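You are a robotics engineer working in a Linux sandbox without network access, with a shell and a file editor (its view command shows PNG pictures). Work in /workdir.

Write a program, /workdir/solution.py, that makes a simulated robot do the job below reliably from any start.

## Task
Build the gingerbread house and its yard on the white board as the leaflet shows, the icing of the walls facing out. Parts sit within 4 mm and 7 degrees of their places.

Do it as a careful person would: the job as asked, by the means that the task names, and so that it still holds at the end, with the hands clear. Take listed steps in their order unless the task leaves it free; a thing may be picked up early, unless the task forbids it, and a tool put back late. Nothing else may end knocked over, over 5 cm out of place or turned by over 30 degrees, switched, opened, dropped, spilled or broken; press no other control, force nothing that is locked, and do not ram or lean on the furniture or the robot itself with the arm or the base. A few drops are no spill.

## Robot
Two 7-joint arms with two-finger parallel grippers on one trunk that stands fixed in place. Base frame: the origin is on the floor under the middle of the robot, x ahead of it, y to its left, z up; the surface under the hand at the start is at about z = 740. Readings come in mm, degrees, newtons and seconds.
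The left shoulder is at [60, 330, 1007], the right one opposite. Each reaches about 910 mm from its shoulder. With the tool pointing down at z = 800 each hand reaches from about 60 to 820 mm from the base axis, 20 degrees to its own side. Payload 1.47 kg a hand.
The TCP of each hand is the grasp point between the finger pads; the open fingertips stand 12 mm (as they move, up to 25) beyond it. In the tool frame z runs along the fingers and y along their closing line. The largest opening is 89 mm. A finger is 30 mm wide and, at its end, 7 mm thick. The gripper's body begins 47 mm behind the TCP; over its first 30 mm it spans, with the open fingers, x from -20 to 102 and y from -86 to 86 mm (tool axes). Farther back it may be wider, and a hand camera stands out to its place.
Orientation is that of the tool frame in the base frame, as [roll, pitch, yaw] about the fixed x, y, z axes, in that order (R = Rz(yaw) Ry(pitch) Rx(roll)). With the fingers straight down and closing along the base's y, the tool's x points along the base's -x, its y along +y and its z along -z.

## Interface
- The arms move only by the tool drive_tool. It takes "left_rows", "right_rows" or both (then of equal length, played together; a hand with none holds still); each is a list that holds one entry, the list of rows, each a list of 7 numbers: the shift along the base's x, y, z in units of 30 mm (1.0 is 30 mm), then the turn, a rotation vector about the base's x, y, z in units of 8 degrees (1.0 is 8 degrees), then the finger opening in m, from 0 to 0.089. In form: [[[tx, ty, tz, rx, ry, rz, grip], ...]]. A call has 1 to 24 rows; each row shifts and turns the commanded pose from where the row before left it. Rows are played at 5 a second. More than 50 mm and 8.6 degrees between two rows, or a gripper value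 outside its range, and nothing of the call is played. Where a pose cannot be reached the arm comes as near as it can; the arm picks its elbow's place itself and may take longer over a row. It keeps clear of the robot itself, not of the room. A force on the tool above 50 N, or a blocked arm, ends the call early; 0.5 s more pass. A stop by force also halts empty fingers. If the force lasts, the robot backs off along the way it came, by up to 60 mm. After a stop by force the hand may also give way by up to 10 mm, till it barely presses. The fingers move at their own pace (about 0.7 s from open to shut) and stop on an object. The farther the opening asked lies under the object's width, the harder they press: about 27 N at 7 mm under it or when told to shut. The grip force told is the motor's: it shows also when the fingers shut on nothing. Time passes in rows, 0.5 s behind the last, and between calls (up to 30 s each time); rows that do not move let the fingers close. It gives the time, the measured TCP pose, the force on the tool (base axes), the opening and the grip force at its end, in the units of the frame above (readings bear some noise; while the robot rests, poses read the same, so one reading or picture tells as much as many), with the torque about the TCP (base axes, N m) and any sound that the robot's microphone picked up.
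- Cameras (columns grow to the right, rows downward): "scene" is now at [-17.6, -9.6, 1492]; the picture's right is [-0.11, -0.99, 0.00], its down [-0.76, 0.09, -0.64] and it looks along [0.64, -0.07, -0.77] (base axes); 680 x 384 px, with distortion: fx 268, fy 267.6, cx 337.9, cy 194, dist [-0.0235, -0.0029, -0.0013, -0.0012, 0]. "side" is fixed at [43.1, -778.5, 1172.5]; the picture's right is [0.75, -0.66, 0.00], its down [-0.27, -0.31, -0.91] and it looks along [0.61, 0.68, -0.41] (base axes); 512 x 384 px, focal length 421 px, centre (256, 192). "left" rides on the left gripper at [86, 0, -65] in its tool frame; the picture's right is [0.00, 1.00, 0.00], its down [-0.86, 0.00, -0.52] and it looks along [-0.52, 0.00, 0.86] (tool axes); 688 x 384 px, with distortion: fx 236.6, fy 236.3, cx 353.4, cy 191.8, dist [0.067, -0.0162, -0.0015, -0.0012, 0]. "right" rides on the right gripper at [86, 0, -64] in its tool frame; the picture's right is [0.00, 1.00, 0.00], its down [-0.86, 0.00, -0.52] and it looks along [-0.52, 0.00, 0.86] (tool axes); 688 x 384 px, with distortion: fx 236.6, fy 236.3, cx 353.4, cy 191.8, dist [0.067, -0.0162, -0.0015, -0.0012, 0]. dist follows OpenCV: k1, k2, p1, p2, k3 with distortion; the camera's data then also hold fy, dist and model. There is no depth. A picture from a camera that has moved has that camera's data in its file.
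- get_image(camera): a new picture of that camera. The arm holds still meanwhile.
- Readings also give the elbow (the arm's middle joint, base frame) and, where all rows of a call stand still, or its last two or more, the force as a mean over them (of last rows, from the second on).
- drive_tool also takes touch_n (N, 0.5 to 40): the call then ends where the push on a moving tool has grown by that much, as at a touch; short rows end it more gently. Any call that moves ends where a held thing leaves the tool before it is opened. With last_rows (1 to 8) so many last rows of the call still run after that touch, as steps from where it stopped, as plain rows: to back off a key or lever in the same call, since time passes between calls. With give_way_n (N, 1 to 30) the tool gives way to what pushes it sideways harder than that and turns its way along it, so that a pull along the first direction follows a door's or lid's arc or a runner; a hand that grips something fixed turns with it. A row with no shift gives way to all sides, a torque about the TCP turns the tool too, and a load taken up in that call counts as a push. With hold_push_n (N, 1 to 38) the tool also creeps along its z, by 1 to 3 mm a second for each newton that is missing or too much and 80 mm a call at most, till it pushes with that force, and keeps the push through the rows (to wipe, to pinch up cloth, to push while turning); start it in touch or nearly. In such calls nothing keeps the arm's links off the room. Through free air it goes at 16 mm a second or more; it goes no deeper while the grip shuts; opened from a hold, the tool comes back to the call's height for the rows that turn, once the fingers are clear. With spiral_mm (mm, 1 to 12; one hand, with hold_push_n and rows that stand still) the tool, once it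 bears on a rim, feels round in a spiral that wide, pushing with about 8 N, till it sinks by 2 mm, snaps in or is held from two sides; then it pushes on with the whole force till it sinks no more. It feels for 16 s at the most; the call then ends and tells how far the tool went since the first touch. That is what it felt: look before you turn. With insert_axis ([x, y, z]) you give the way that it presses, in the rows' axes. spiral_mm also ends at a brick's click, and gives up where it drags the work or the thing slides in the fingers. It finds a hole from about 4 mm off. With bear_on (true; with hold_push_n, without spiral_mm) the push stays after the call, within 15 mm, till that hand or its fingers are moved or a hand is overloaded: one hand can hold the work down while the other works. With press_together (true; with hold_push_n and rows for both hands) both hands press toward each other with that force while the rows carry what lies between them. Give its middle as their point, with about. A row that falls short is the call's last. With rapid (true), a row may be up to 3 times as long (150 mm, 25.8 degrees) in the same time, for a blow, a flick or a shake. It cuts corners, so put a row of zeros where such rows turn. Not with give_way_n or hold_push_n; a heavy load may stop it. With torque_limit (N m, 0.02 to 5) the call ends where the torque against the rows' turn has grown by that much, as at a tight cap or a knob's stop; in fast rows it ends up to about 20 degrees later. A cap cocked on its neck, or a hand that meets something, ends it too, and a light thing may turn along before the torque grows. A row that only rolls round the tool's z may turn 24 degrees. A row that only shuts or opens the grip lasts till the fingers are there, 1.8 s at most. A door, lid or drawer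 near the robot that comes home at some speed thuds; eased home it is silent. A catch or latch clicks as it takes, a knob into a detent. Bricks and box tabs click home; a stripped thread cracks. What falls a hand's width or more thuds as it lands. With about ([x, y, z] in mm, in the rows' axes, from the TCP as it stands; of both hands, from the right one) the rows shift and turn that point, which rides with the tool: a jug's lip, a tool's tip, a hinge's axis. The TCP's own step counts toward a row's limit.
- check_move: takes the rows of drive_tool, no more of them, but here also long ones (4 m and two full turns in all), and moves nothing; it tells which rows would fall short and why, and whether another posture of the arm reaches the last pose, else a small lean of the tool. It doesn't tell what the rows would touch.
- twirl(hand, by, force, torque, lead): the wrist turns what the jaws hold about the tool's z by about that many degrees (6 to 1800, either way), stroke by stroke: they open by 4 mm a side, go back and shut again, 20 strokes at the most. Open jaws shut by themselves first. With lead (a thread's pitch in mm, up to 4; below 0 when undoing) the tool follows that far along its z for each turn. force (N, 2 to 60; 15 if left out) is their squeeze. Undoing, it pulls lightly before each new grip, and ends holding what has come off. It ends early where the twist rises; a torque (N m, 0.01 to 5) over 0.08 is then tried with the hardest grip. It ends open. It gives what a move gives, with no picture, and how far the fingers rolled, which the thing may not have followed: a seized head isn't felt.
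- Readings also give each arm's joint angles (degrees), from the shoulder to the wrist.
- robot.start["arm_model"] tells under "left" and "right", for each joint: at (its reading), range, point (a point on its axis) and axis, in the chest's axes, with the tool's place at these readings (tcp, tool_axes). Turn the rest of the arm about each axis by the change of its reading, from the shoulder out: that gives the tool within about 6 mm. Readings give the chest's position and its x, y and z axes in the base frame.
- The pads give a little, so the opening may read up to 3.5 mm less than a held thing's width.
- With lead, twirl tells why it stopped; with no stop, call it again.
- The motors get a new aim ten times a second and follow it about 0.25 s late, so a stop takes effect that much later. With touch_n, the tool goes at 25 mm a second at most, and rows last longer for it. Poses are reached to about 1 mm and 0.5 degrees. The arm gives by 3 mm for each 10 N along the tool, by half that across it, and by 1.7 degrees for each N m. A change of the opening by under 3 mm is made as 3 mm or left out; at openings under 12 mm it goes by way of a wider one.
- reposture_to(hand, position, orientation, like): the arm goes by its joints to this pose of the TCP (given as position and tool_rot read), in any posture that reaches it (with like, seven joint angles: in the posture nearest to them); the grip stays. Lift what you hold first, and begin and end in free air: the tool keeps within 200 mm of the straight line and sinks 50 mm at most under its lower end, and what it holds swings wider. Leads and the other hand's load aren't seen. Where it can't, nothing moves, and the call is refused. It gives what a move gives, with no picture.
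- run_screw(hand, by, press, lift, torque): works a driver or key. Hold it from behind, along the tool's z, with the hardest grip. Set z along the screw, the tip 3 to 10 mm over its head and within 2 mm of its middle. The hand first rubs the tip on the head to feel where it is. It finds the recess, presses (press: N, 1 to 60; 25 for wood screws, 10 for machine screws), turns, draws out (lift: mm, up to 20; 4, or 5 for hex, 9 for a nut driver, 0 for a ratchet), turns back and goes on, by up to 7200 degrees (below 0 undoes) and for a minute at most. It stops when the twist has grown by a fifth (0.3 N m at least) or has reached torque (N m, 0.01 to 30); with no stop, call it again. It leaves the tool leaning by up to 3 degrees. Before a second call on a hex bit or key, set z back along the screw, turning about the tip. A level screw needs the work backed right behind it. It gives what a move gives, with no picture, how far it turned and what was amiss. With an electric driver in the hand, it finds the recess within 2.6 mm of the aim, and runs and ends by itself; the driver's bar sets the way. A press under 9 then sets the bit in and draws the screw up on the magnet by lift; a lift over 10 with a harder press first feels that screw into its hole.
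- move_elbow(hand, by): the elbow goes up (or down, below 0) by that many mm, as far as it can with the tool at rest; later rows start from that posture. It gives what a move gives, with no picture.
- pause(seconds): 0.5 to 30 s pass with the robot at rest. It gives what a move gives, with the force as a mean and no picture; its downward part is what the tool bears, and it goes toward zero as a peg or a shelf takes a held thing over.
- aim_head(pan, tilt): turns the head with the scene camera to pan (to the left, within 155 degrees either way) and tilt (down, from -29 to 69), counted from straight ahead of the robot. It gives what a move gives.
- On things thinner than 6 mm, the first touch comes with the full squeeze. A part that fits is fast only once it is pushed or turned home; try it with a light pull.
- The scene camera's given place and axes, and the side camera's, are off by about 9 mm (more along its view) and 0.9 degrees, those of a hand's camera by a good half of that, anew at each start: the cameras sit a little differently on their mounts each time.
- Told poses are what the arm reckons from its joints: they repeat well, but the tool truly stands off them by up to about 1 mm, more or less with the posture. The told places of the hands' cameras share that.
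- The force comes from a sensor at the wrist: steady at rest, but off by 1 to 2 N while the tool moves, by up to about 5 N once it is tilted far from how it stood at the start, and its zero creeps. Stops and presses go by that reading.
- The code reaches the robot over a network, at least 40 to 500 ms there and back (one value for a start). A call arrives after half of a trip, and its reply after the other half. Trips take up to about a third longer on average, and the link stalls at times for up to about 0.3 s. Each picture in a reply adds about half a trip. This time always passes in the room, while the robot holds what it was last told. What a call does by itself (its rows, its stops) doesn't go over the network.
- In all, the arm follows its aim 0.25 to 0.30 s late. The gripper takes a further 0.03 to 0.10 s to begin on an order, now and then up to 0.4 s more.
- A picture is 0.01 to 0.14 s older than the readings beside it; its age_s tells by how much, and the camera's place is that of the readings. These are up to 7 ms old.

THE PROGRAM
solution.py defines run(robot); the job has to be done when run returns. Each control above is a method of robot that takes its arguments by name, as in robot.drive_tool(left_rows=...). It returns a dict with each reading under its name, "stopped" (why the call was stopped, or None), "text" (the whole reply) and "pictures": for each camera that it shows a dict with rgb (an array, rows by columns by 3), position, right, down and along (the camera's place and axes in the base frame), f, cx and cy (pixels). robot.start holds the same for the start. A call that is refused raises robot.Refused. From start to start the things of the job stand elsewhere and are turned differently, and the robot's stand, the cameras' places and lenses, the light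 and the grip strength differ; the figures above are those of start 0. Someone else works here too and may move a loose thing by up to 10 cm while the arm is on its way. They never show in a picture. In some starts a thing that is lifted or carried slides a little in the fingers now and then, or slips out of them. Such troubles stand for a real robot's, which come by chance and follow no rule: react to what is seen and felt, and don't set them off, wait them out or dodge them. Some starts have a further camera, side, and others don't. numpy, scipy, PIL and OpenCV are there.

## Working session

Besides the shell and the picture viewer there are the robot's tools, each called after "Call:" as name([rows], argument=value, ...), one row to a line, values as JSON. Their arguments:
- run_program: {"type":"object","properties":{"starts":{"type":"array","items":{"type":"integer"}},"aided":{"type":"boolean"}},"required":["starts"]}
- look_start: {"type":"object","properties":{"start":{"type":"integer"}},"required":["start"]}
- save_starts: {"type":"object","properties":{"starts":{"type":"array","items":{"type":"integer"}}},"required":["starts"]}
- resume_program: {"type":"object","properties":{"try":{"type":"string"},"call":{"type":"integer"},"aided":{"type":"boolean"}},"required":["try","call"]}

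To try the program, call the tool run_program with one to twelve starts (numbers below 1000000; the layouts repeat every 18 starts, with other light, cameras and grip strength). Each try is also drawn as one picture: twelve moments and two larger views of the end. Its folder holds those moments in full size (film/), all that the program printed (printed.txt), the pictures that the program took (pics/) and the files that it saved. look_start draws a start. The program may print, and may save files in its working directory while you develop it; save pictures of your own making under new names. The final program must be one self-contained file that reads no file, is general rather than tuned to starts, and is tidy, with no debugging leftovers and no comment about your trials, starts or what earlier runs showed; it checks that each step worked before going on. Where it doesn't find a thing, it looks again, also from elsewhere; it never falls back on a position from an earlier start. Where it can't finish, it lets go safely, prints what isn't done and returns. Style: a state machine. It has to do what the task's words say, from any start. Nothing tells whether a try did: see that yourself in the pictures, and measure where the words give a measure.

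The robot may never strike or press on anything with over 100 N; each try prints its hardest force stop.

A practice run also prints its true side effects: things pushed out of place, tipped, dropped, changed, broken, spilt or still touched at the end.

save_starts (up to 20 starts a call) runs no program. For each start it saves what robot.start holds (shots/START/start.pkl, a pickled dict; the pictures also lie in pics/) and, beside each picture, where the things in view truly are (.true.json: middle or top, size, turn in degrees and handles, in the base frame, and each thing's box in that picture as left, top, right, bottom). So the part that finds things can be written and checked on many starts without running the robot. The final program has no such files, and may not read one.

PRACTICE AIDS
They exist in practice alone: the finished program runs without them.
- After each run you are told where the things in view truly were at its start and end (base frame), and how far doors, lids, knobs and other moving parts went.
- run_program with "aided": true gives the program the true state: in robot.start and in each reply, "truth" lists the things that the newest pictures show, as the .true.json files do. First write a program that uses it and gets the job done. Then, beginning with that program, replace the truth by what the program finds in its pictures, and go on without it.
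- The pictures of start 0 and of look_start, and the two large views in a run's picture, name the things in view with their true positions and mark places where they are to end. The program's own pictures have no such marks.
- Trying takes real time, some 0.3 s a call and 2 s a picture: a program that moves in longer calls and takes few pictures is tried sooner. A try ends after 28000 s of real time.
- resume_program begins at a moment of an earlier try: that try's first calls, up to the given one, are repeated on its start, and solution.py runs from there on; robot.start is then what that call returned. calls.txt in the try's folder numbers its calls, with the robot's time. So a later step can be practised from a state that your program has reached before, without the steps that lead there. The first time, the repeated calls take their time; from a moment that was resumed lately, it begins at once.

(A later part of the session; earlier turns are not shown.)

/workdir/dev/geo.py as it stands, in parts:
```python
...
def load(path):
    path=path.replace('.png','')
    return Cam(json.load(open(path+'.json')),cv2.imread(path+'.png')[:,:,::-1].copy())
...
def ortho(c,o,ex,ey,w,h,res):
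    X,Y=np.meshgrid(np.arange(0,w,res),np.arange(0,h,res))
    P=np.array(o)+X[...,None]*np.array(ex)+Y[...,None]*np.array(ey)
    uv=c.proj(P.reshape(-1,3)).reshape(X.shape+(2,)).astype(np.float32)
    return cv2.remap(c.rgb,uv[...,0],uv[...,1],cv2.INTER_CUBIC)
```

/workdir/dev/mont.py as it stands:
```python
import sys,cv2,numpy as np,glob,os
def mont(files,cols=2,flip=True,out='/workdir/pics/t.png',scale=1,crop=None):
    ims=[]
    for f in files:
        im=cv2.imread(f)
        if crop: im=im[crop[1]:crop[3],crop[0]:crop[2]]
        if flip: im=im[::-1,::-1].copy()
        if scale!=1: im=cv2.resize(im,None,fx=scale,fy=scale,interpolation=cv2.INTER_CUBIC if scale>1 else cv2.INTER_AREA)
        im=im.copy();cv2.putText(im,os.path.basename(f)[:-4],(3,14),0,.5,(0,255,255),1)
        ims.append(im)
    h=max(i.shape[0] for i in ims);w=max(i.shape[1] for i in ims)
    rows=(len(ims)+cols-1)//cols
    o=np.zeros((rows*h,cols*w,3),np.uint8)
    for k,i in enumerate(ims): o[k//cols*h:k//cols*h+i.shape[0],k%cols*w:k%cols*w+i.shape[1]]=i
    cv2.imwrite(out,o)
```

Call:
run_program(starts=[8], aided=true)

```text
start 8: the program ran to its end; ended at 391 s after 264 calls; force stops 0; side effects: none; picture: runs/005_start8/film.png
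truly, at the start (base frame, mm): snow board middle [568.0, -29.0, 749.0], turned -92.0 degrees; window gable middle [641.0, 340.0, 802.0], turned -100.0 degrees; door gable middle [619.0, 218.0, 802.0], turned -100.0 degrees; gingerbread wall middle [594.0, 349.0, 783.0], turned -100.0 degrees; gingerbread roof middle [470.0, 371.0, 758.0], turned -100.0 degrees; tree lower half middle [565.0, -295.0, 781.0], turned -90.0 degrees; tree upper half middle [610.0, -295.0, 783.0], turned -90.0 degrees; biscuit fence middle [520.0, -295.0, 769.0], turned -90.0 degrees; candy cane middle [596.0, -227.0, 782.0], turned 0.0 degrees; gingerbread wall middle [572.0, 227.0, 783.0], turned -100.0 degrees; gingerbread roof middle [460.0, 253.0, 758.0], turned 161.0 degrees; tree lower half middle [565.0, -375.0, 781.0], turned -90.0 degrees; tree upper half middle [610.0, -375.0, 783.0], turned -90.0 degrees; biscuit fence middle [520.0, -375.0, 769.0], turned -90.0 degrees; candy cane middle [596.0, -443.0, 782.0], turned 0.0 degrees; biscuit chimney middle [483.0, -544.0, 762.0], turned 109.0 degrees
truly, at the end (base frame, mm): snow board middle [568.0, -29.0, 749.0], turned -92.0 degrees; window gable middle [641.0, 340.0, 802.0], turned -100.0 degrees; door gable middle [625.0, 216.0, 803.0], turned -100.0 degrees; gingerbread wall middle [594.0, 349.0, 783.0], turned -100.0 degrees; gingerbread roof middle [483.0, 378.0, 756.0], turned 89.0 degrees; tree lower half middle [566.0, -296.0, 781.0], turned -90.0 degrees; tree upper half middle [610.0, -295.0, 783.0], turned -90.0 degrees; biscuit fence middle [520.0, -295.0, 769.0], turned -90.0 degrees; candy cane middle [596.0, -227.0, 782.0], turned -1.0 degrees; gingerbread wall middle [573.0, 225.0, 783.0], turned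 -100.0 degrees; gingerbread roof middle [459.0, 251.0, 758.0], turned 160.0 degrees; tree lower half middle [565.0, -375.0, 781.0], turned -90.0 degrees; tree upper half middle [610.0, -375.0, 783.0], turned -90.0 degrees; biscuit fence middle [520.0, -375.0, 769.0], turned -90.0 degrees; candy cane middle [596.0, -443.0, 782.0], turned 0.0 degrees; biscuit chimney middle [484.0, -545.0, 762.0], turned 109.0 degrees
] [ 0.1  0.1 -0.1] F [0.5, 0.2, -0.1] op 27.7 J [-43.9, 30.7, 67.1, 99.5, -29.9, 70.0, 31.3]
right go [ 483. -544.  950.] err [ 0.4 -0.6 -0.4] [ 0.1 -0.1  0.2] F [0.4, 0.2, -0.2] op 49.8 J [-89.6, 4.4, 64.0, 117.6, -4.4, 60.6, 47.2]
right go [ 483. -544.  838.] err [-0.5  1.7 -0.4] [-0.1  0.3 -0.2] F [0.6, 0.1, -0.4] op 50.2 J [-80.6, 19.9, 55.8, 125.1, -23.3, 46.1, 61.4]
right go [ 483. -544.  788.] err [ 0.5 -0.8  0.1] [-0.2 -0.2  0.2] F [0.0, 0.2, 0.1] op 49.8 J [-75.7, 26.8, 49.3, 126.0, -32.1, 40.2, 66.8]
right go [ 483.5 -544.8  788.1] err [-0.1  0.1  0. ] [0. 0. 0.] F [0.1, 0.1, -0.2] op 25.8 J [-75.7, 26.8, 49.3, 126.0, -32.1, 40.2, 66.8]
grip 14.7 25.8
right go [ 483.4 -544.7  808.1] err [-0.5  0.2  0.6] [0. 0. 0.] F [0.1, 0.0, -0.4] op 25.8 J [-77.8, 23.8, 52.0, 126.0, -28.3, 42.3, 64.2]
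right go [ 483. -544.  960.] err [ 0.   0.5 -0.7] [ 0.3  0.2 -0.2] F [0.2, 0.0, -0.8] op 25.8 J [-91.5, 3.4, 65.7, 116.5, -3.4, 62.3, 46.7]
right go [450. -20. 960.] err [ 0.7 -1.2  0.1] [ 0.4 -0.   0. ] F [0.6, -0.1, -0.4] op 25.8 J [-69.8, -25.2, 98.0, 110.3, 27.4, 68.2, 18.3]
right go [450. -20. 960.] err [-0.4  0.7 -0.1] [ 0.1 -0.2 -0.1] F [0.4, 0.1, -0.3] op 25.8 J [-73.5, -17.7, 105.6, 110.8, 18.7, 65.2, -20.1]
right go [450. -20. 960.] err [ 0.6  0.4 -0.7] [ 0.1 -0.2  0.2] F [0.2, -0.2, -0.6] op 25.8 J [-79.1, -13.6, 112.9, 111.0, 14.0, 64.0, -62.0]
right go [450. -20. 960.] err [-0.9  0.2  0.9] [ 0.2  0.1 -0.4] F [0.2, 0.2, -0.5] op 25.8 J [-90.2, -9.2, 125.9, 111.2, 8.6, 63.5, -147.5]
right go [449.1 -19.8 960.9] err [ 0.2 -0.2  0.4] [-0.   0.1  0.1] F [0.5, 0.1, -0.3] op 25.8 J [-79.6, -13.2, 113.5, 110.8, 13.4, 64.6, -61.6]
right go [449.3 -20.  961.3] err [-0.6 -0.1  0.1] [0.1 0.1 0.1] F [0.5, 0.3, -0.2] op 25.8 J [-69.4, -25.5, 97.7, 110.1, 27.4, 68.8, 18.3]
right go [ 483. -544.  960.] err [-0.4  2.2 -0.1] [ 0.1 -0.1  0. ] F [0.3, 0.3, -0.2] op 25.8 J [-91.3, 2.1, 65.3, 117.2, -2.1, 61.7, 45.8]
right go [ 483.4 -544.7  808.1] err [-0.2 -2.1 -0.7] [ 0.1 -0.1  0. ] F [0.3, 0.3, -0.2] op 25.8 J [-78.0, 24.3, 52.0, 125.7, -28.7, 42.2, 64.1]
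right go [ 483.4 -544.7  789.1] err [0.9 0.  0.3] [-0.3  0.1 -0. ] F [0.5, 0.0, -0.1] op 25.8 J [-75.1, 26.4, 48.9, 125.9, -31.9, 40.2, 66.7]
right go [ 484.3 -544.7  789.4] err [-0.1  0.   0.1] [0. 0. 0.] F [0.5, 0.0, 0.3] op 50.5 J [-75.1, 26.4, 48.9, 125.9, -31.8, 40.2, 66.7]
right go [ 483. -544.  950.] err [-0.7  0.8 -0.9] [ 0.1 -0.2 -0.1] F [0.3, 0.3, -0.3] op 50.2 J [-93.1, 3.9, 67.5, 118.3, -4.0, 60.0, 47.2]
```

```bash
cd /workdir/runs/005_start8; ls pics/*.png | xargs -n1 basename | tr '\n' ' '; echo; grep -n -E "^rep|STOP|^grip|name" printed.txt | cut -c1-260; awk '/go/' printed.txt | sed -n '38,100p' | sed 's/ J .*//' | sed 's/  */ /g'
```

```text
000_left.png 000_right.png 000_scene.png 000_side.png 004_scene.png 006_left.png 009_left.png 011_left.png 013_left.png 016_left.png 018_left.png 020_left.png 026_right.png 028_right.png 030_right.png 033_right.png 035_right.png 037_right.png 040_right.png 050_right.png 051_left.png 053_right.png 054_left.png 056_right.png 057_left.png 060_right.png 061_left.png 063_right.png 064_left.png 067_right.png 069_right.png 071_right.png 076_left.png 079_left.png 081_left.png 086_right.png 088_right.png 090_right.png 093_right.png 094_left.png 106_left.png 109_left.png 111_left.png 116_right.png 118_right.png 120_right.png 123_right.png 124_left.png 136_left.png 138_left.png 140_left.png 145_right.png 147_right.png 149_right.png 152_right.png 153_left.png 169_right.png 172_right.png 174_right.png 178_left.png 180_left.png 183_left.png 185_left.png 186_right.png 197_right.png 199_right.png 202_right.png 206_left.png 208_left.png 210_left.png 212_left.png 213_right.png 225_right.png 227_right.png 229_right.png 234_left.png 236_left.png 238_left.png 240_left.png 241_right.png 252_right.png 254_right.png 256_right.png 261_left.png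 263_left.png 265_left.png 267_left.png 268_right.png 279_right.png 281_right.png 283_right.png 288_left.png 290_left.png 292_left.png 294_left.png 295_right.png 
1:{'name': 'snow board', 'centre': [568.0, -29.0, 749.0], 'size': [246.0, 226.0, 18.0], 'yaw': -92.0, 'tilt': 0, 'foot_top_z': [740.0, 758.0]}
2:rep right [ -8. -26.   0. 133.  -0.  73.  -8.] 0.0 [-7.8, -26.2, -0.5, 133.3, -0.2, 72.8, -8.1] [400.3, -379.9, 1019.6] None 3.4
3:rep left [ -8. -26.   0. 133.  -0.  73.  -8.] 0.0 [-7.9, -26.2, -0.5, 133.2, -0.1, 73.1, -8.5] [399.9, 380.0, 1020.2] None 6.8
38:grip 24.7 6.5
56:grip 24.1 6.1
74:grip 14.8 16.3
83:STOP stopped in row 11 (left hand): the held thing left the tool; the commanded pose is now the measured one
86:STOP stopped in row 3 (left hand): the force on the tool changed by as much as was asked; the commanded pose now lies on the row's line, as far along as the tool got
98:grip 24.5 6.5
116:grip 25.2 6.8
127:STOP stopped in row 5 (right hand): the force on the tool changed by as much as was asked; the commanded pose now lies on the row's line, as far along as the tool got
135:grip 24.3 6.8
153:grip 25.2 8.0
164:STOP stopped in row 5 (right hand): the force on the tool changed by as much as was asked; the commanded pose now lies on the row's line, as far along as the tool got
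172:grip 14.7 25.8
left go [450. 20. 960.] err [ 0.1 0.2 -1. ] [0.1 0.1 0.2] F [-0.1, 0.0, -0.6] op 6.5
left go [450. 20. 960.] err [-0.1 0.3 0.5] [0.1 0. 0.2] F [-0.2, -0.2, -0.5] op 6.5
left go [450. 20. 960.] err [-0.1 0.1 1. ] [ 0.3 0.2 -0.1] F [0.0, -0.1, -0.5] op 6.5
left go [449.9 20.1 961. ] err [-0.2 -0.1 -0.2] [ 0.2 -0.2 -0.2] F [-0.1, 0.0, -0.6] op 6.5
left go [449.7 20. 960.8] err [ 0.4 -0.2 -0.7] [-0.1 -0.1 -0. ] F [-0.4, -0.2, -0.5] op 6.5
left go [619. 218. 960.] err [-0.2 0.3 0.9] [-0.3 -0.2 0. ] F [-0.1, -0.2, -0.1] op 6.5
left go [619.3 218.3 871.6] err [ 0.3 -0.5 -1.1] [ 0.3 0.1 -0. ] F [-0.2, -0.2, -0.4] op 6.5
left go [619.3 218.3 852.6] err [ 0. -0.2 2.3] [ 0. 0.1 -0. ] F [-0.6, -0.3, 2.9] op 6.5
left go [619.3 218.1 854.9] err [-0.4 -0.1 -1.9] [0. 0. 0.] F [0.0, -0.2, -0.1] op 28.1
left go [619. 218. 950.] err [ 0. -0.1 0.3] [-0.1 -0.1 0. ] F [0.1, 0.1, 0.0] op 28.1
left go [572. 227. 950.] err [-0.5 -0.1 0. ] [-0.3 -0. -0.2] F [0.1, -0.3, -0.2] op 28.1
left go [572. 227. 867.] err [1. 0.7 0. ] [0.2 0.2 0.3] F [0.2, -0.1, 0.3] op 28.1
left go [572. 227. 817.] err [ 1.1 -0.8 3.6] [ 0. -0.9 -0.2] F [1.2, -0.1, 2.3] op 28.1
left go [573.1 226.2 820.6] err [-1.4 0.1 -0.5] [ 0.1 0.4 -0.1] F [0.3, -0.1, 6.1] op 6.1
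left go [571.7 226.3 840.1] err [-0.8 0.2 -2.6] [0.1 0.3 0.1] F [0.1, -0.2, -0.5] op 6.1
left go [572. 227. 960.] err [-0.2 0.5 -0.7] [0.1 0.4 0.1] F [0.2, -0.2, -0.6] op 6.1
left go [450. 20. 960.] err [-0.2 -1.3 0.7] [ 0.2 -0.1 -0.1] F [0.1, -0.3, -0.1] op 6.1
left go [450. 20. 960.] err [-0.1 -0.2 -0.1] [ 0. -0.1 0.2] F [0.0, -0.2, -0.3] op 6.1
left go [450. 20. 960.] err [0.4 0.4 0. ] [-0. 0.1 0.2] F [0.1, 0.0, 0.1] op 6.1
left go [450. 20. 960.] err [ 0.1 -0.2 -0.2] [-0. -0.1 -0.2] F [0.4, 0.3, -0.3] op 6.1
left go [450.1 19.8 959.8] err [ 0.3 -0.2 0.7] [0.1 0.1 0. ] F [0.1, 0.1, 0.2] op 6.1
left go [450.4 19.6 960.5] err [-0.3 0.1 -0.3] [ 0.2 -0. -0.2] F [0.2, 0.2, 0.0] op 6.1
left go [572. 227. 960.] err [ 0. -1. 0.3] [-0.4 0.2 0.4] F [0.2, 0.2, -0.1] op 6.1
left go [571.7 226.3 840.1] err [0.7 1.3 0.3] [ 0.1 -0.1 -0.1] F [0.2, 0.2, -0.1] op 6.1
left go [571.7 226.3 821.1] err [ 0.5 -0.9 1.8] [ 0.1 -0.1 -0.1] F [-0.6, 0.4, 3.9] op 6.1
left go [572.2 225.4 822.9] err [-0.9 0.2 -1.9] [-0. -0.1 -0. ] F [0.2, 0.0, 0.5] op 28.1
left go [572. 227. 950.] err [-0.2 0.2 -0.1] [ 0.1 0.1 -0.1] F [0.0, -0.1, 0.0] op 28.1
left go [470. 371. 950.] err [-0.6 0. -0.5] [ 0.1 -0.3 0. ] F [0.1, 0.1, 0.4] op 39.9
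left go [470. 371. 832.] err [1.2 0.3 0.2] [-0.3 0.2 -0.1] F [0.3, 0.2, 0.6] op 39.9
left go [470. 371. 782.] err [ 0.2 -0.9 -0.1] [-0.3 0.2 -0.1] F [-0.2, 0.2, 0.6] op 39.9
left go [470.2 370.1 781.9] err [-0.2 0. 0.2] [ 0.6 -0.2 -0. ] F [0.1, 0.0, 0.6] op 16.3
left go [470. 370.1 802.1] err [ 0. 0.4 -0.4] [0. 0. 0.] F [-0.1, 0.1, -0.2] op 16.3
left go [470. 371. 960.] err [-0.1 0.2 0.2] [0. 0.2 0. ] F [0.2, 0.3, -0.2] op 16.3
left go [450. 20. 960.] err [0.3 1. 0.3] [-0.3 -0.1 0.1] F [0.2, 0.3, 0.1] op 16.3
left go [450. 20. 960.] err [-0.2 -0.4 0.2] [-0.3 -0. 0.1] F [0.1, 0.1, -0.1] op 16.3
left go [450. 20. 960.] err [-0.2 0.1 -0.2] [ 0.2 -0.1 0.1] F [0.1, 0.1, -0.1] op 16.3
left go [450. 20. 960.] err [-0.5 0.1 0.4] [0. 0.1 0. ] F [0.0, 0.1, -0.1] op 16.3
left go [449.5 20.1 960.4] err [ 0.2 0.1 -0.1] [-0.2 0. -0.2] F [0.0, 0.1, -0.1] op 16.3
left go [449.7 20.2 960.3] err [ 0. -0.3 -0.2] [0.2 0.1 0.2] F [0.0, -0.2, 0.1] op 16.3
left go [470. 371. 960.] err [ -1. -12.9 -0.3] [-0.3 -0. 0.3] F [0.1, -0.2, 0.5] op 9.5
left go [470. 370.1 802.1] err [-0.4 0.8 0.4] [ 0.1 -0. 0.1] F [-0.1, 0.0, 1.7] op 9.5
STOP stopped in row 3 (left hand): the force on the tool changed by as much as was asked; the commanded pose now lies on the row's line, as far along as the tool got
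left go [470. 370.1 783.1] err [ 0.5 0. 16.5] [ 0.2 -0.1 -0.1] F [-0.2, 0.0, 1.3] op 9.5
left go [470.5 370.1 799.6] err [-0.8 0.2 -0.9] [0. 0. 0.] F [0.1, 0.1, 0.7] op 39.5
left go [470. 371. 950.] err [-0.3 -0.3 -0.4] [-0.2 0.3 -0.1] F [0.3, 0.0, 0.5] op 39.5
right go [ 400. -380. 1020.] err [-0.1 -0.8 0.5] [ 0.2 0.3 -0.1] F [0.2, 0.1, 0.5] op 88.9
left go [ 450. 250. 1000.] err [-0.5 -0.7 -0.4] [ 0.2 -0.2 0.2] F [0.2, 0.1, 0.0] op 88.9
left go [ 450. 250. 1000.] err [ 0.3 0.6 -0.7] [0.1 0.1 0.2] F [0.4, 0.2, 0.1] op 88.9
left go [450. 49.9 965. ] err [ 0.6 -0.3 0.2] [-0. -0.2 -0.1] F [0.4, 0.1, 0.3] op 88.9
right go [ 520. -295. 950.] err [0.5 1. 0.4] [-0.3 -0.3 0. ] F [0.1, 0.0, -0.2] op 28.1
right go [ 520. -295. 845.] err [-0.1 0.5 -0.2] [0.3 0.2 0.2] F [0.3, 0.5, -0.1] op 28.1
right go [ 520. -295. 795.] err [ 0. -0.6 -0.1] [-0.2 0.2 0.2] F [0.6, 0.3, 0.3] op 28.1
right go [ 520. -295.6 794.9] err [-0.3 -0.1 -0.3] [-0.1 -0.5 0. ] F [0.5, 0.1, 0.1] op 6.5
right go [ 519.7 -295.7 814.6] err [-0.2 0.2 -0.3] [0. 0. 0.] F [0.5, 0.1, -0.1] op 6.5
right go [ 520. -295. 960.] err [ 0. -0.1 0.4] [-0. 0.3 -0.1] F [0.3, 0.1, -0.1] op 6.5
right go [450. -20. 960.] err [1.4 0.4 0.3] [ 0.1 0.1 -0.2] F [0.6, 0.4, -0.5] op 6.5
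right go [450. -20. 960.] err [-0.8 -1.1 0.5] [0.1 0.1 0.1] F [0.7, 0.1, 0.2] op 6.5
right go [450. -20. 960.] err [ 0.2 -0.3 -0.3] [ 0.1 -0. -0.3] F [0.6, 0.6, -0.4] op 6.5
right go [450. -20. 960.] err [ 0.3 0.2 -0.1] [0.2 0. 0.2] F [0.5, 0.1, -0.1] op 6.5
right go [450.3 -19.8 959.9] err [ 0.3 -0.4 -0.4] [-0.1 0.2 -0.2] F [0.8, 0.4, -0.2] op 6.5
right go [450.6 -20.2 959.5] err [-0.7 0.5 0.1] [-0.3 0.1 0.3] F [0.8, -0.1, -0.1] op 6.5
right go [ 520. -295. 960.] err [ 0. 0.3 -0.1] [ 0. -0.3 -0.2] F [0.2, 0.3, -0.2] op 6.5
right go [ 519.7 -295.7 814.6] err [-0.5 0.1 -0.9] [-0. 0.1 -0. ] F [0.6, 0.3, -0.1] op 6.5
```

View /workdir/runs/005_start8/film.png

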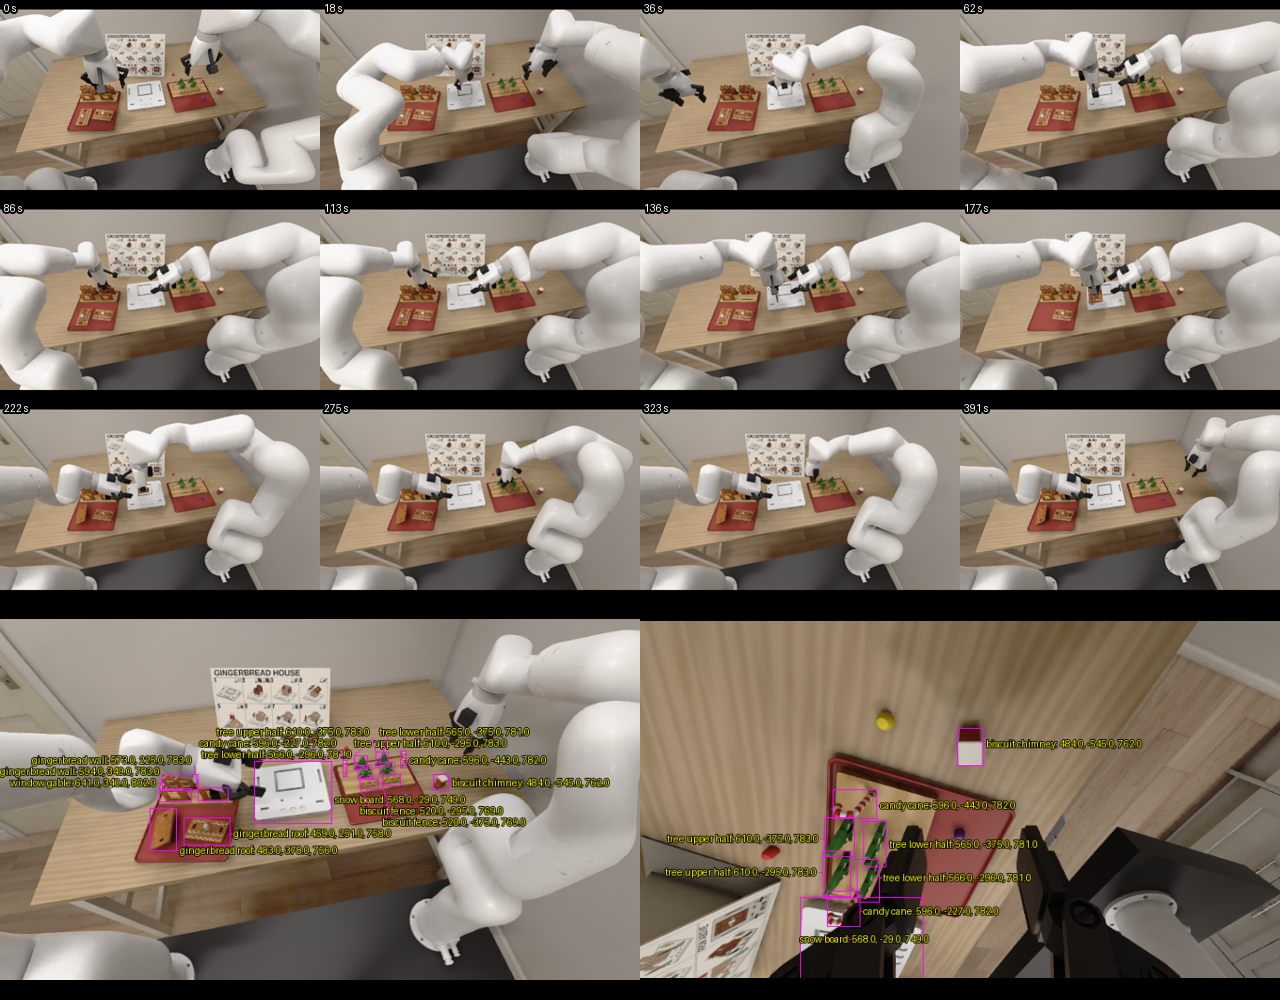

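```bash
cd /workdir/dev; python3 -c "
from mont import *
P='../runs/005_start8/pics/%s.png'
mont([P%n for n in '050_right 056_right 063_right 067_right 069_right 071_right'.split()],out='../pics/a.png')
mont([P%n for n in '086_right 093_right 116_right 090_right 145_right 149_right'.split()],out='../pics/b.png')
mont([P%n for n in '076_left 081_left 109_left 111_left 140_left 153_left'.split()],out='../pics/c.png')"
```

```text
(no output)
```

View /workdir/pics/a.png

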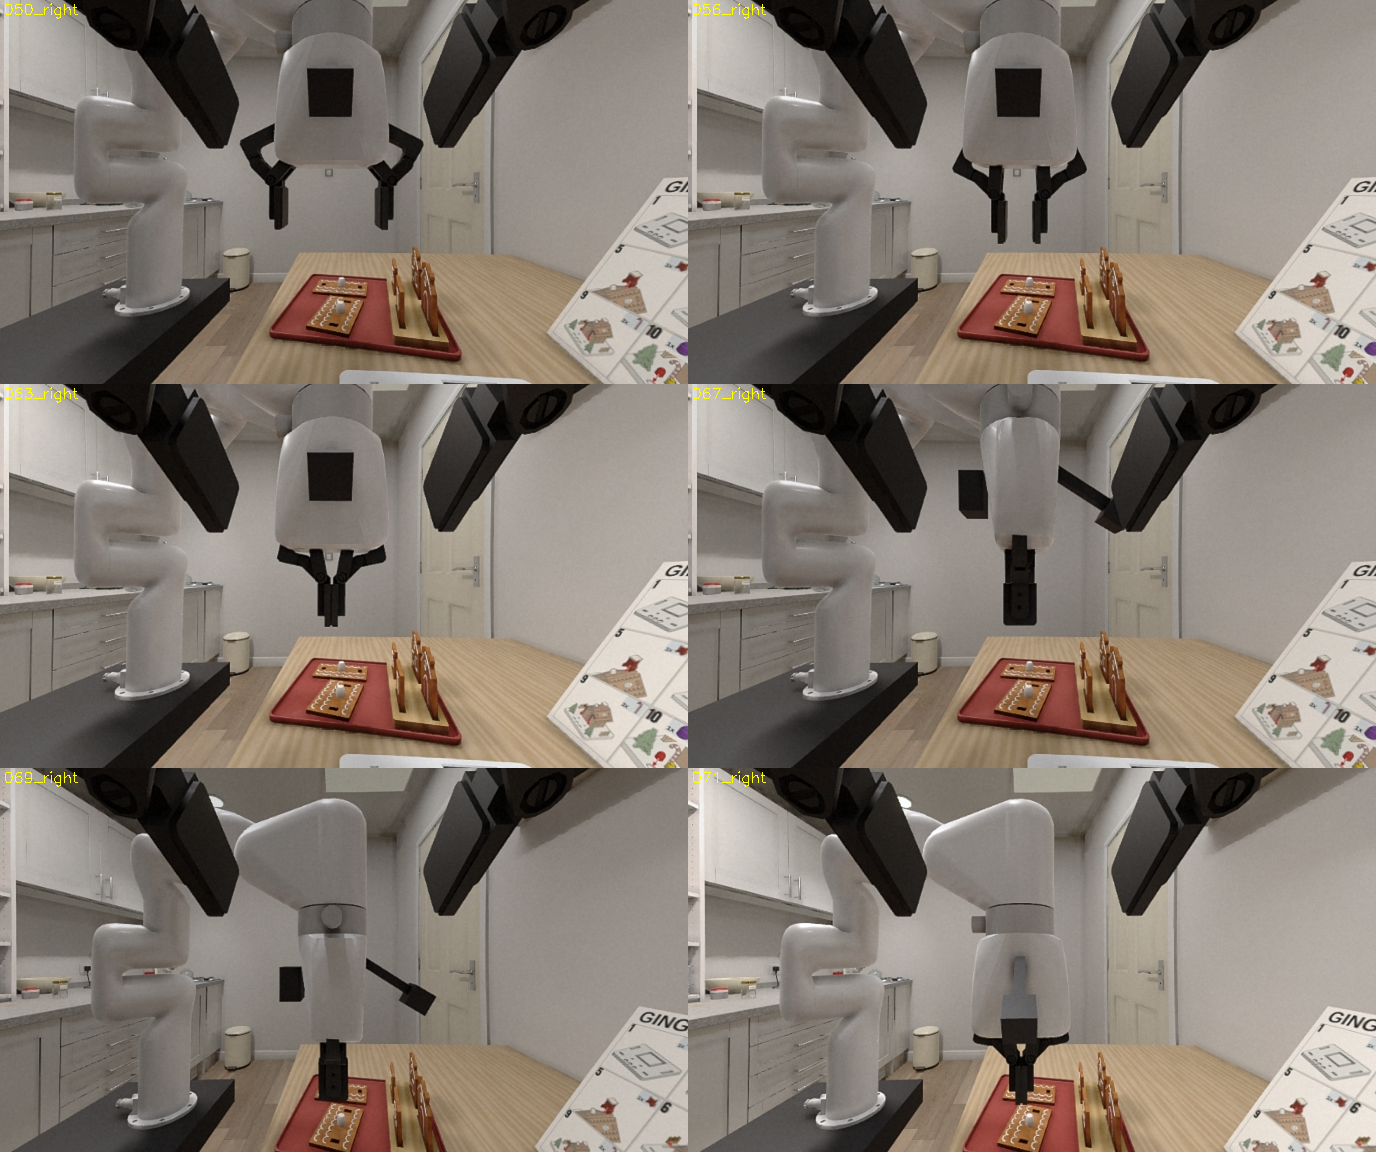

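View /workdir/pics/b.png

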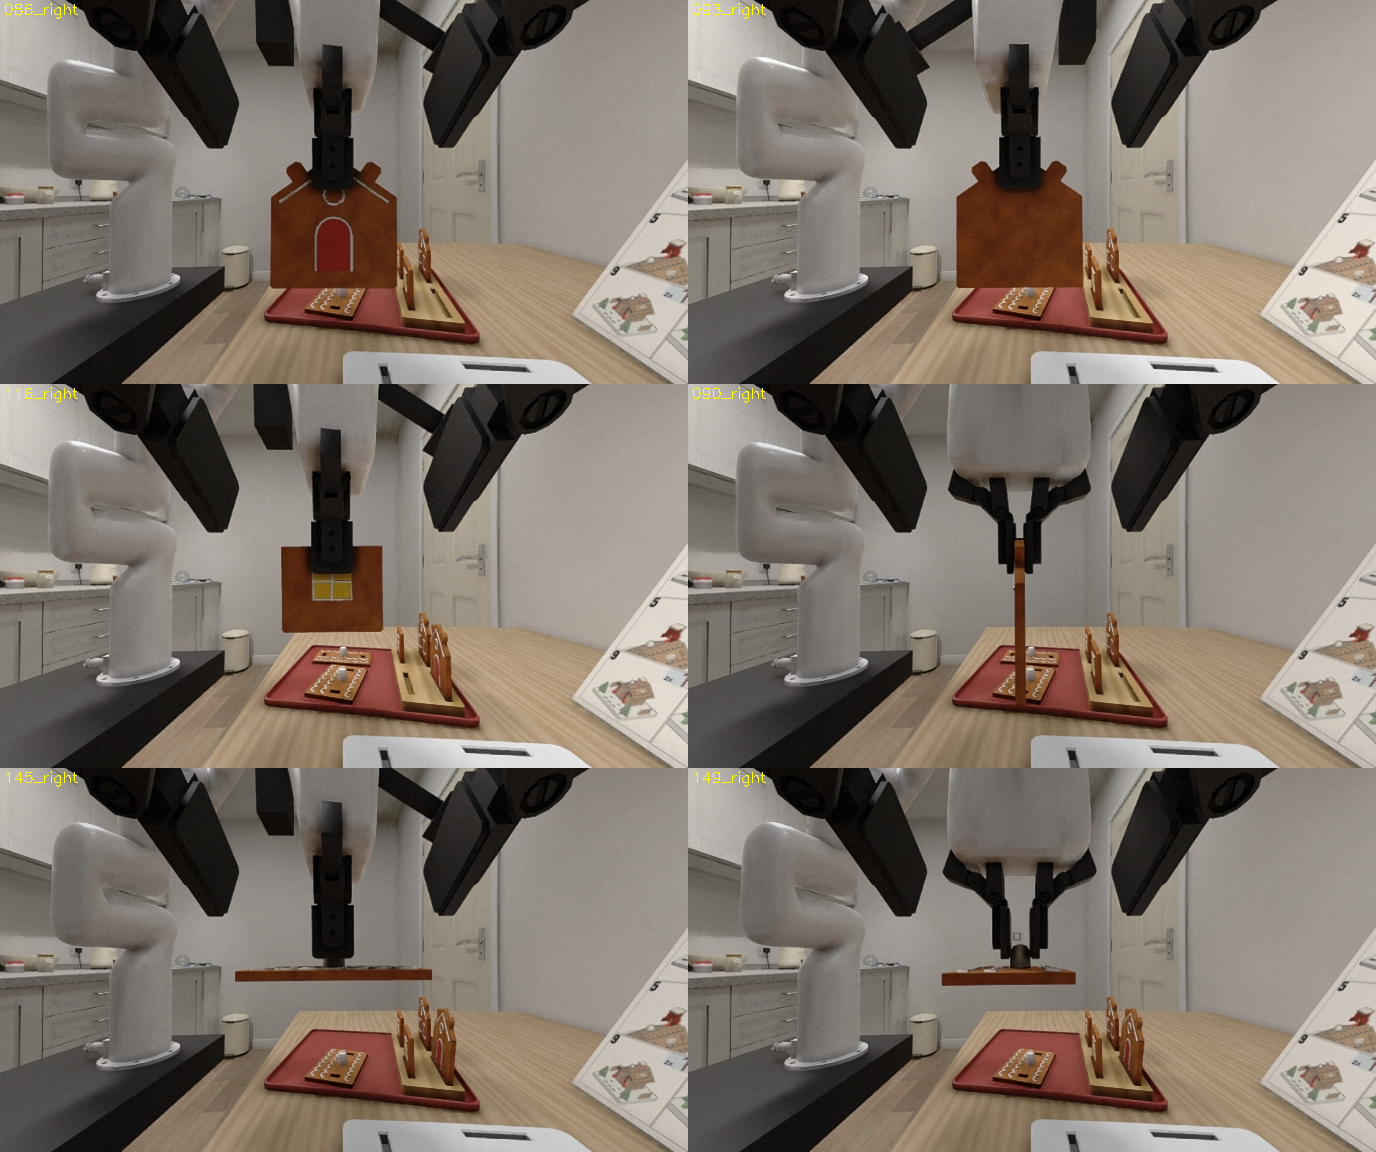

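View /workdir/pics/c.png

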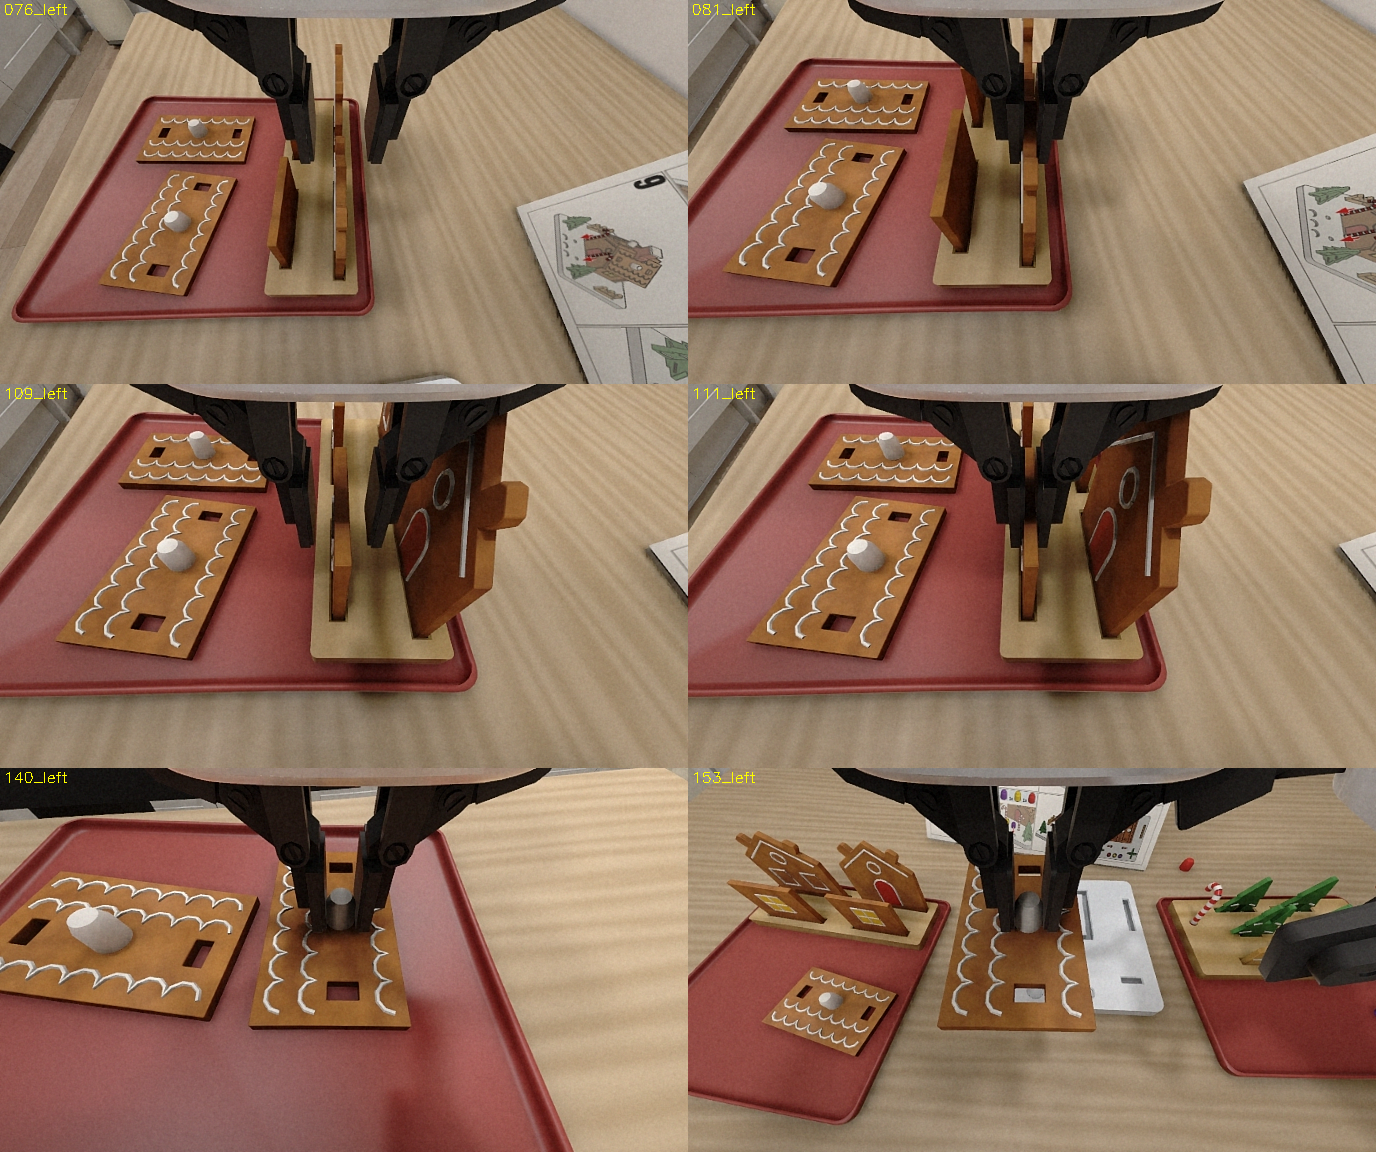

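```bash
cd /workdir/dev; python3 -c "
from mont import *
P='../runs/005_start8/pics/%s.png'
mont([P%n for n in '178_left 185_left 206_left 212_left 234_left 240_left 261_left 265_left 288_left 290_left 292_left 294_left'.split()],out='../pics/a.png',cols=4,crop=(290,80,410,240),scale=3)
mont([P%n for n in '172_right 186_right 199_right 213_right 229_right 256_right 281_right 295_right'.split()],out='../pics/b.png')
"
```

```text
(no output)
```

View /workdir/pics/a.png

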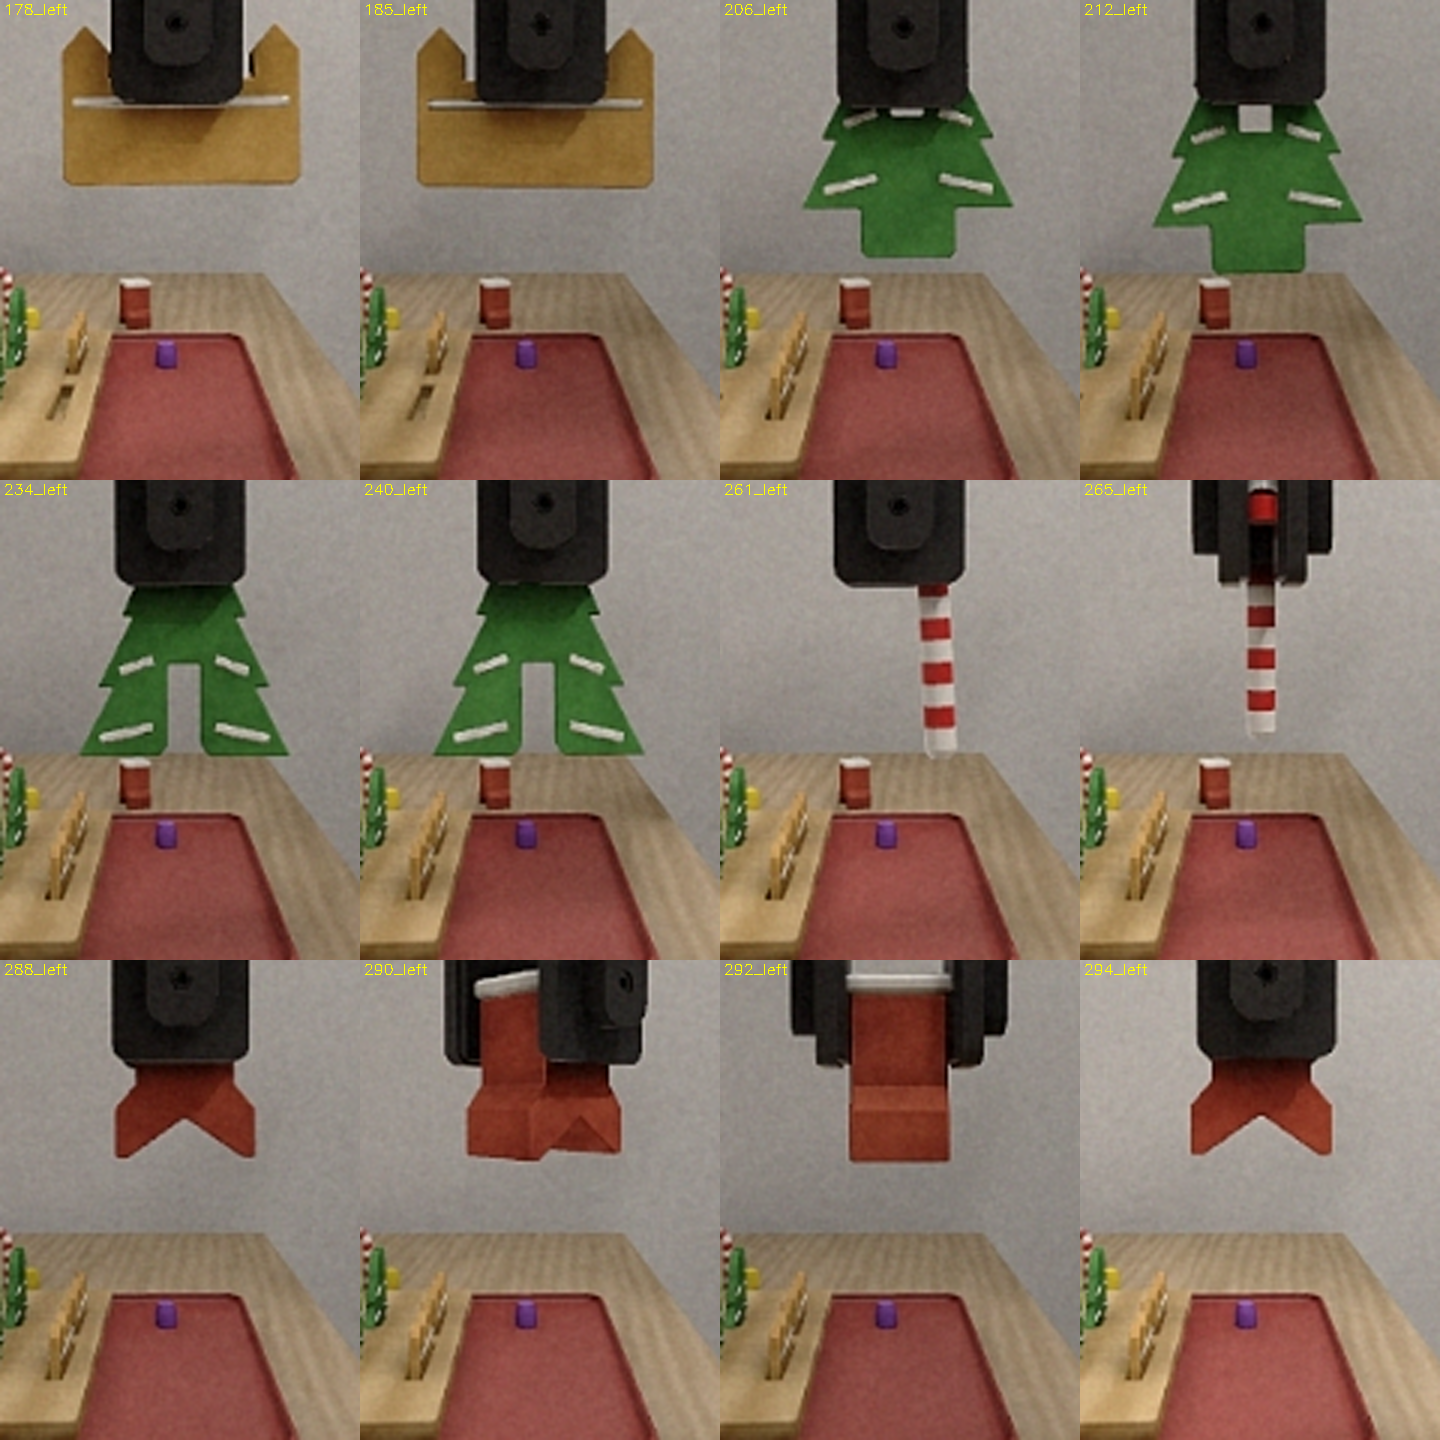

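View /workdir/pics/b.png

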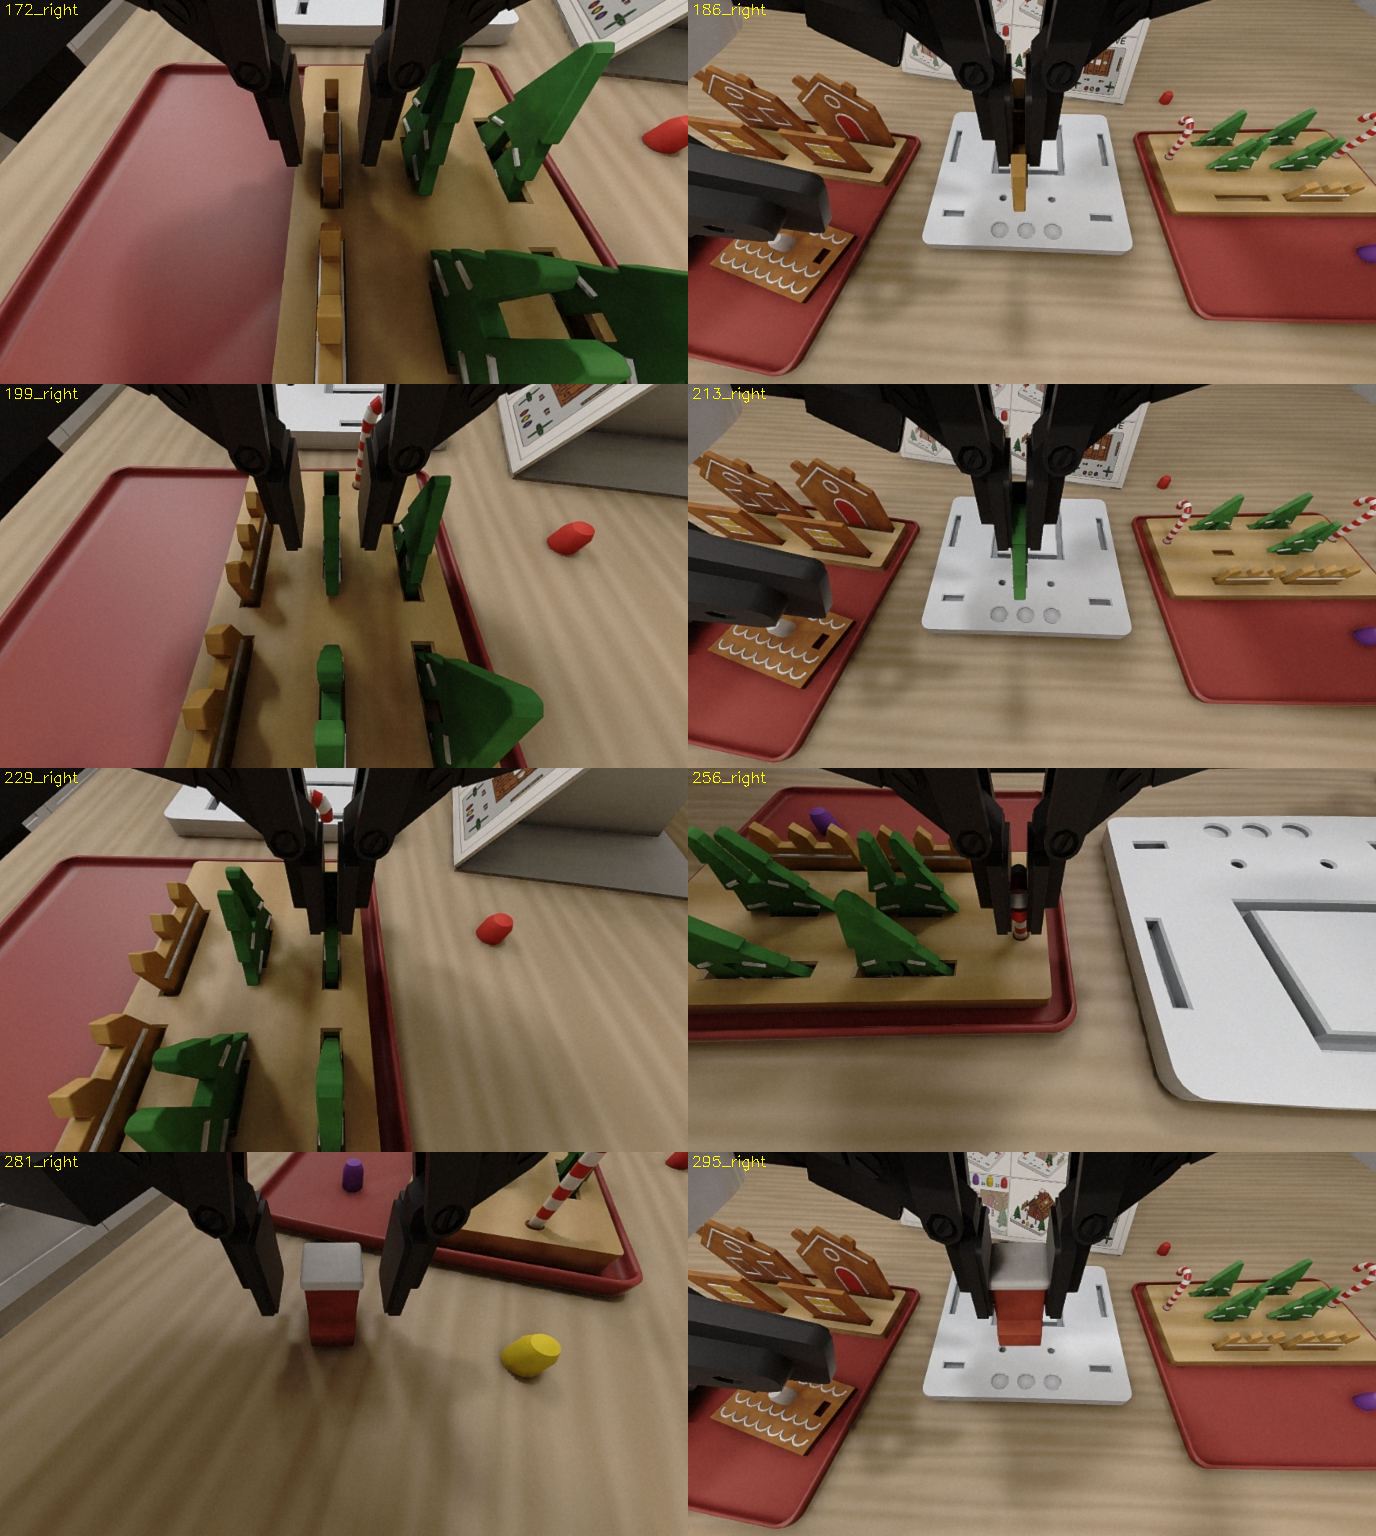

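```bash
cd /workdir/dev; cat >> geo.py <<'EOF'
def grid(im,x0,y0,res,sx=1,sy=1,step=10,gain=1.2):
    im=np.clip(im[:,:,::-1]*gain,0,255).astype(np.uint8).copy();h,w=im.shape[:2];ov=im.copy()
    for v in range(-400,400,step):
        px=int(round((v-x0)*sx/res));py=int(round((v-y0)*sy/res))
        if 0<=px<w: cv2.line(ov,(px,0),(px,h),(255,255,0),1);cv2.putText(im,str(v),(px-8,10),0,.33,(255,0,0),1);cv2.putText(ov,str(v),(px-8,10),0,.33,(255,0,0),1)
        if 0<=py<h: cv2.line(ov,(0,py),(w,py),(255,255,0),1);cv2.putText(im,str(v),(0,py+3),0,.33,(255,0,0),1);cv2.putText(ov,str(v),(0,py+3),0,.33,(255,0,0),1)
    return cv2.addWeighted(im,.7,ov,.3,0)
EOF
cat > t1.py <<'EOF'
from geo import *
c=load('../runs/004_start9/pics/040_left')
th=np.radians(-2);X=np.array([np.cos(th),np.sin(th),0]);Y=np.array([-np.sin(th),np.cos(th),0])
o=np.array([522,-93,758.])
im=ortho(c,o+X*125+Y*135,-Y,-X,270,250,.2)
cv2.imwrite('../pics/t.png',grid(im,135,125,.2,-1,-1,gain=1))
EOF
python3 t1.py
```

```text
(no output)
```

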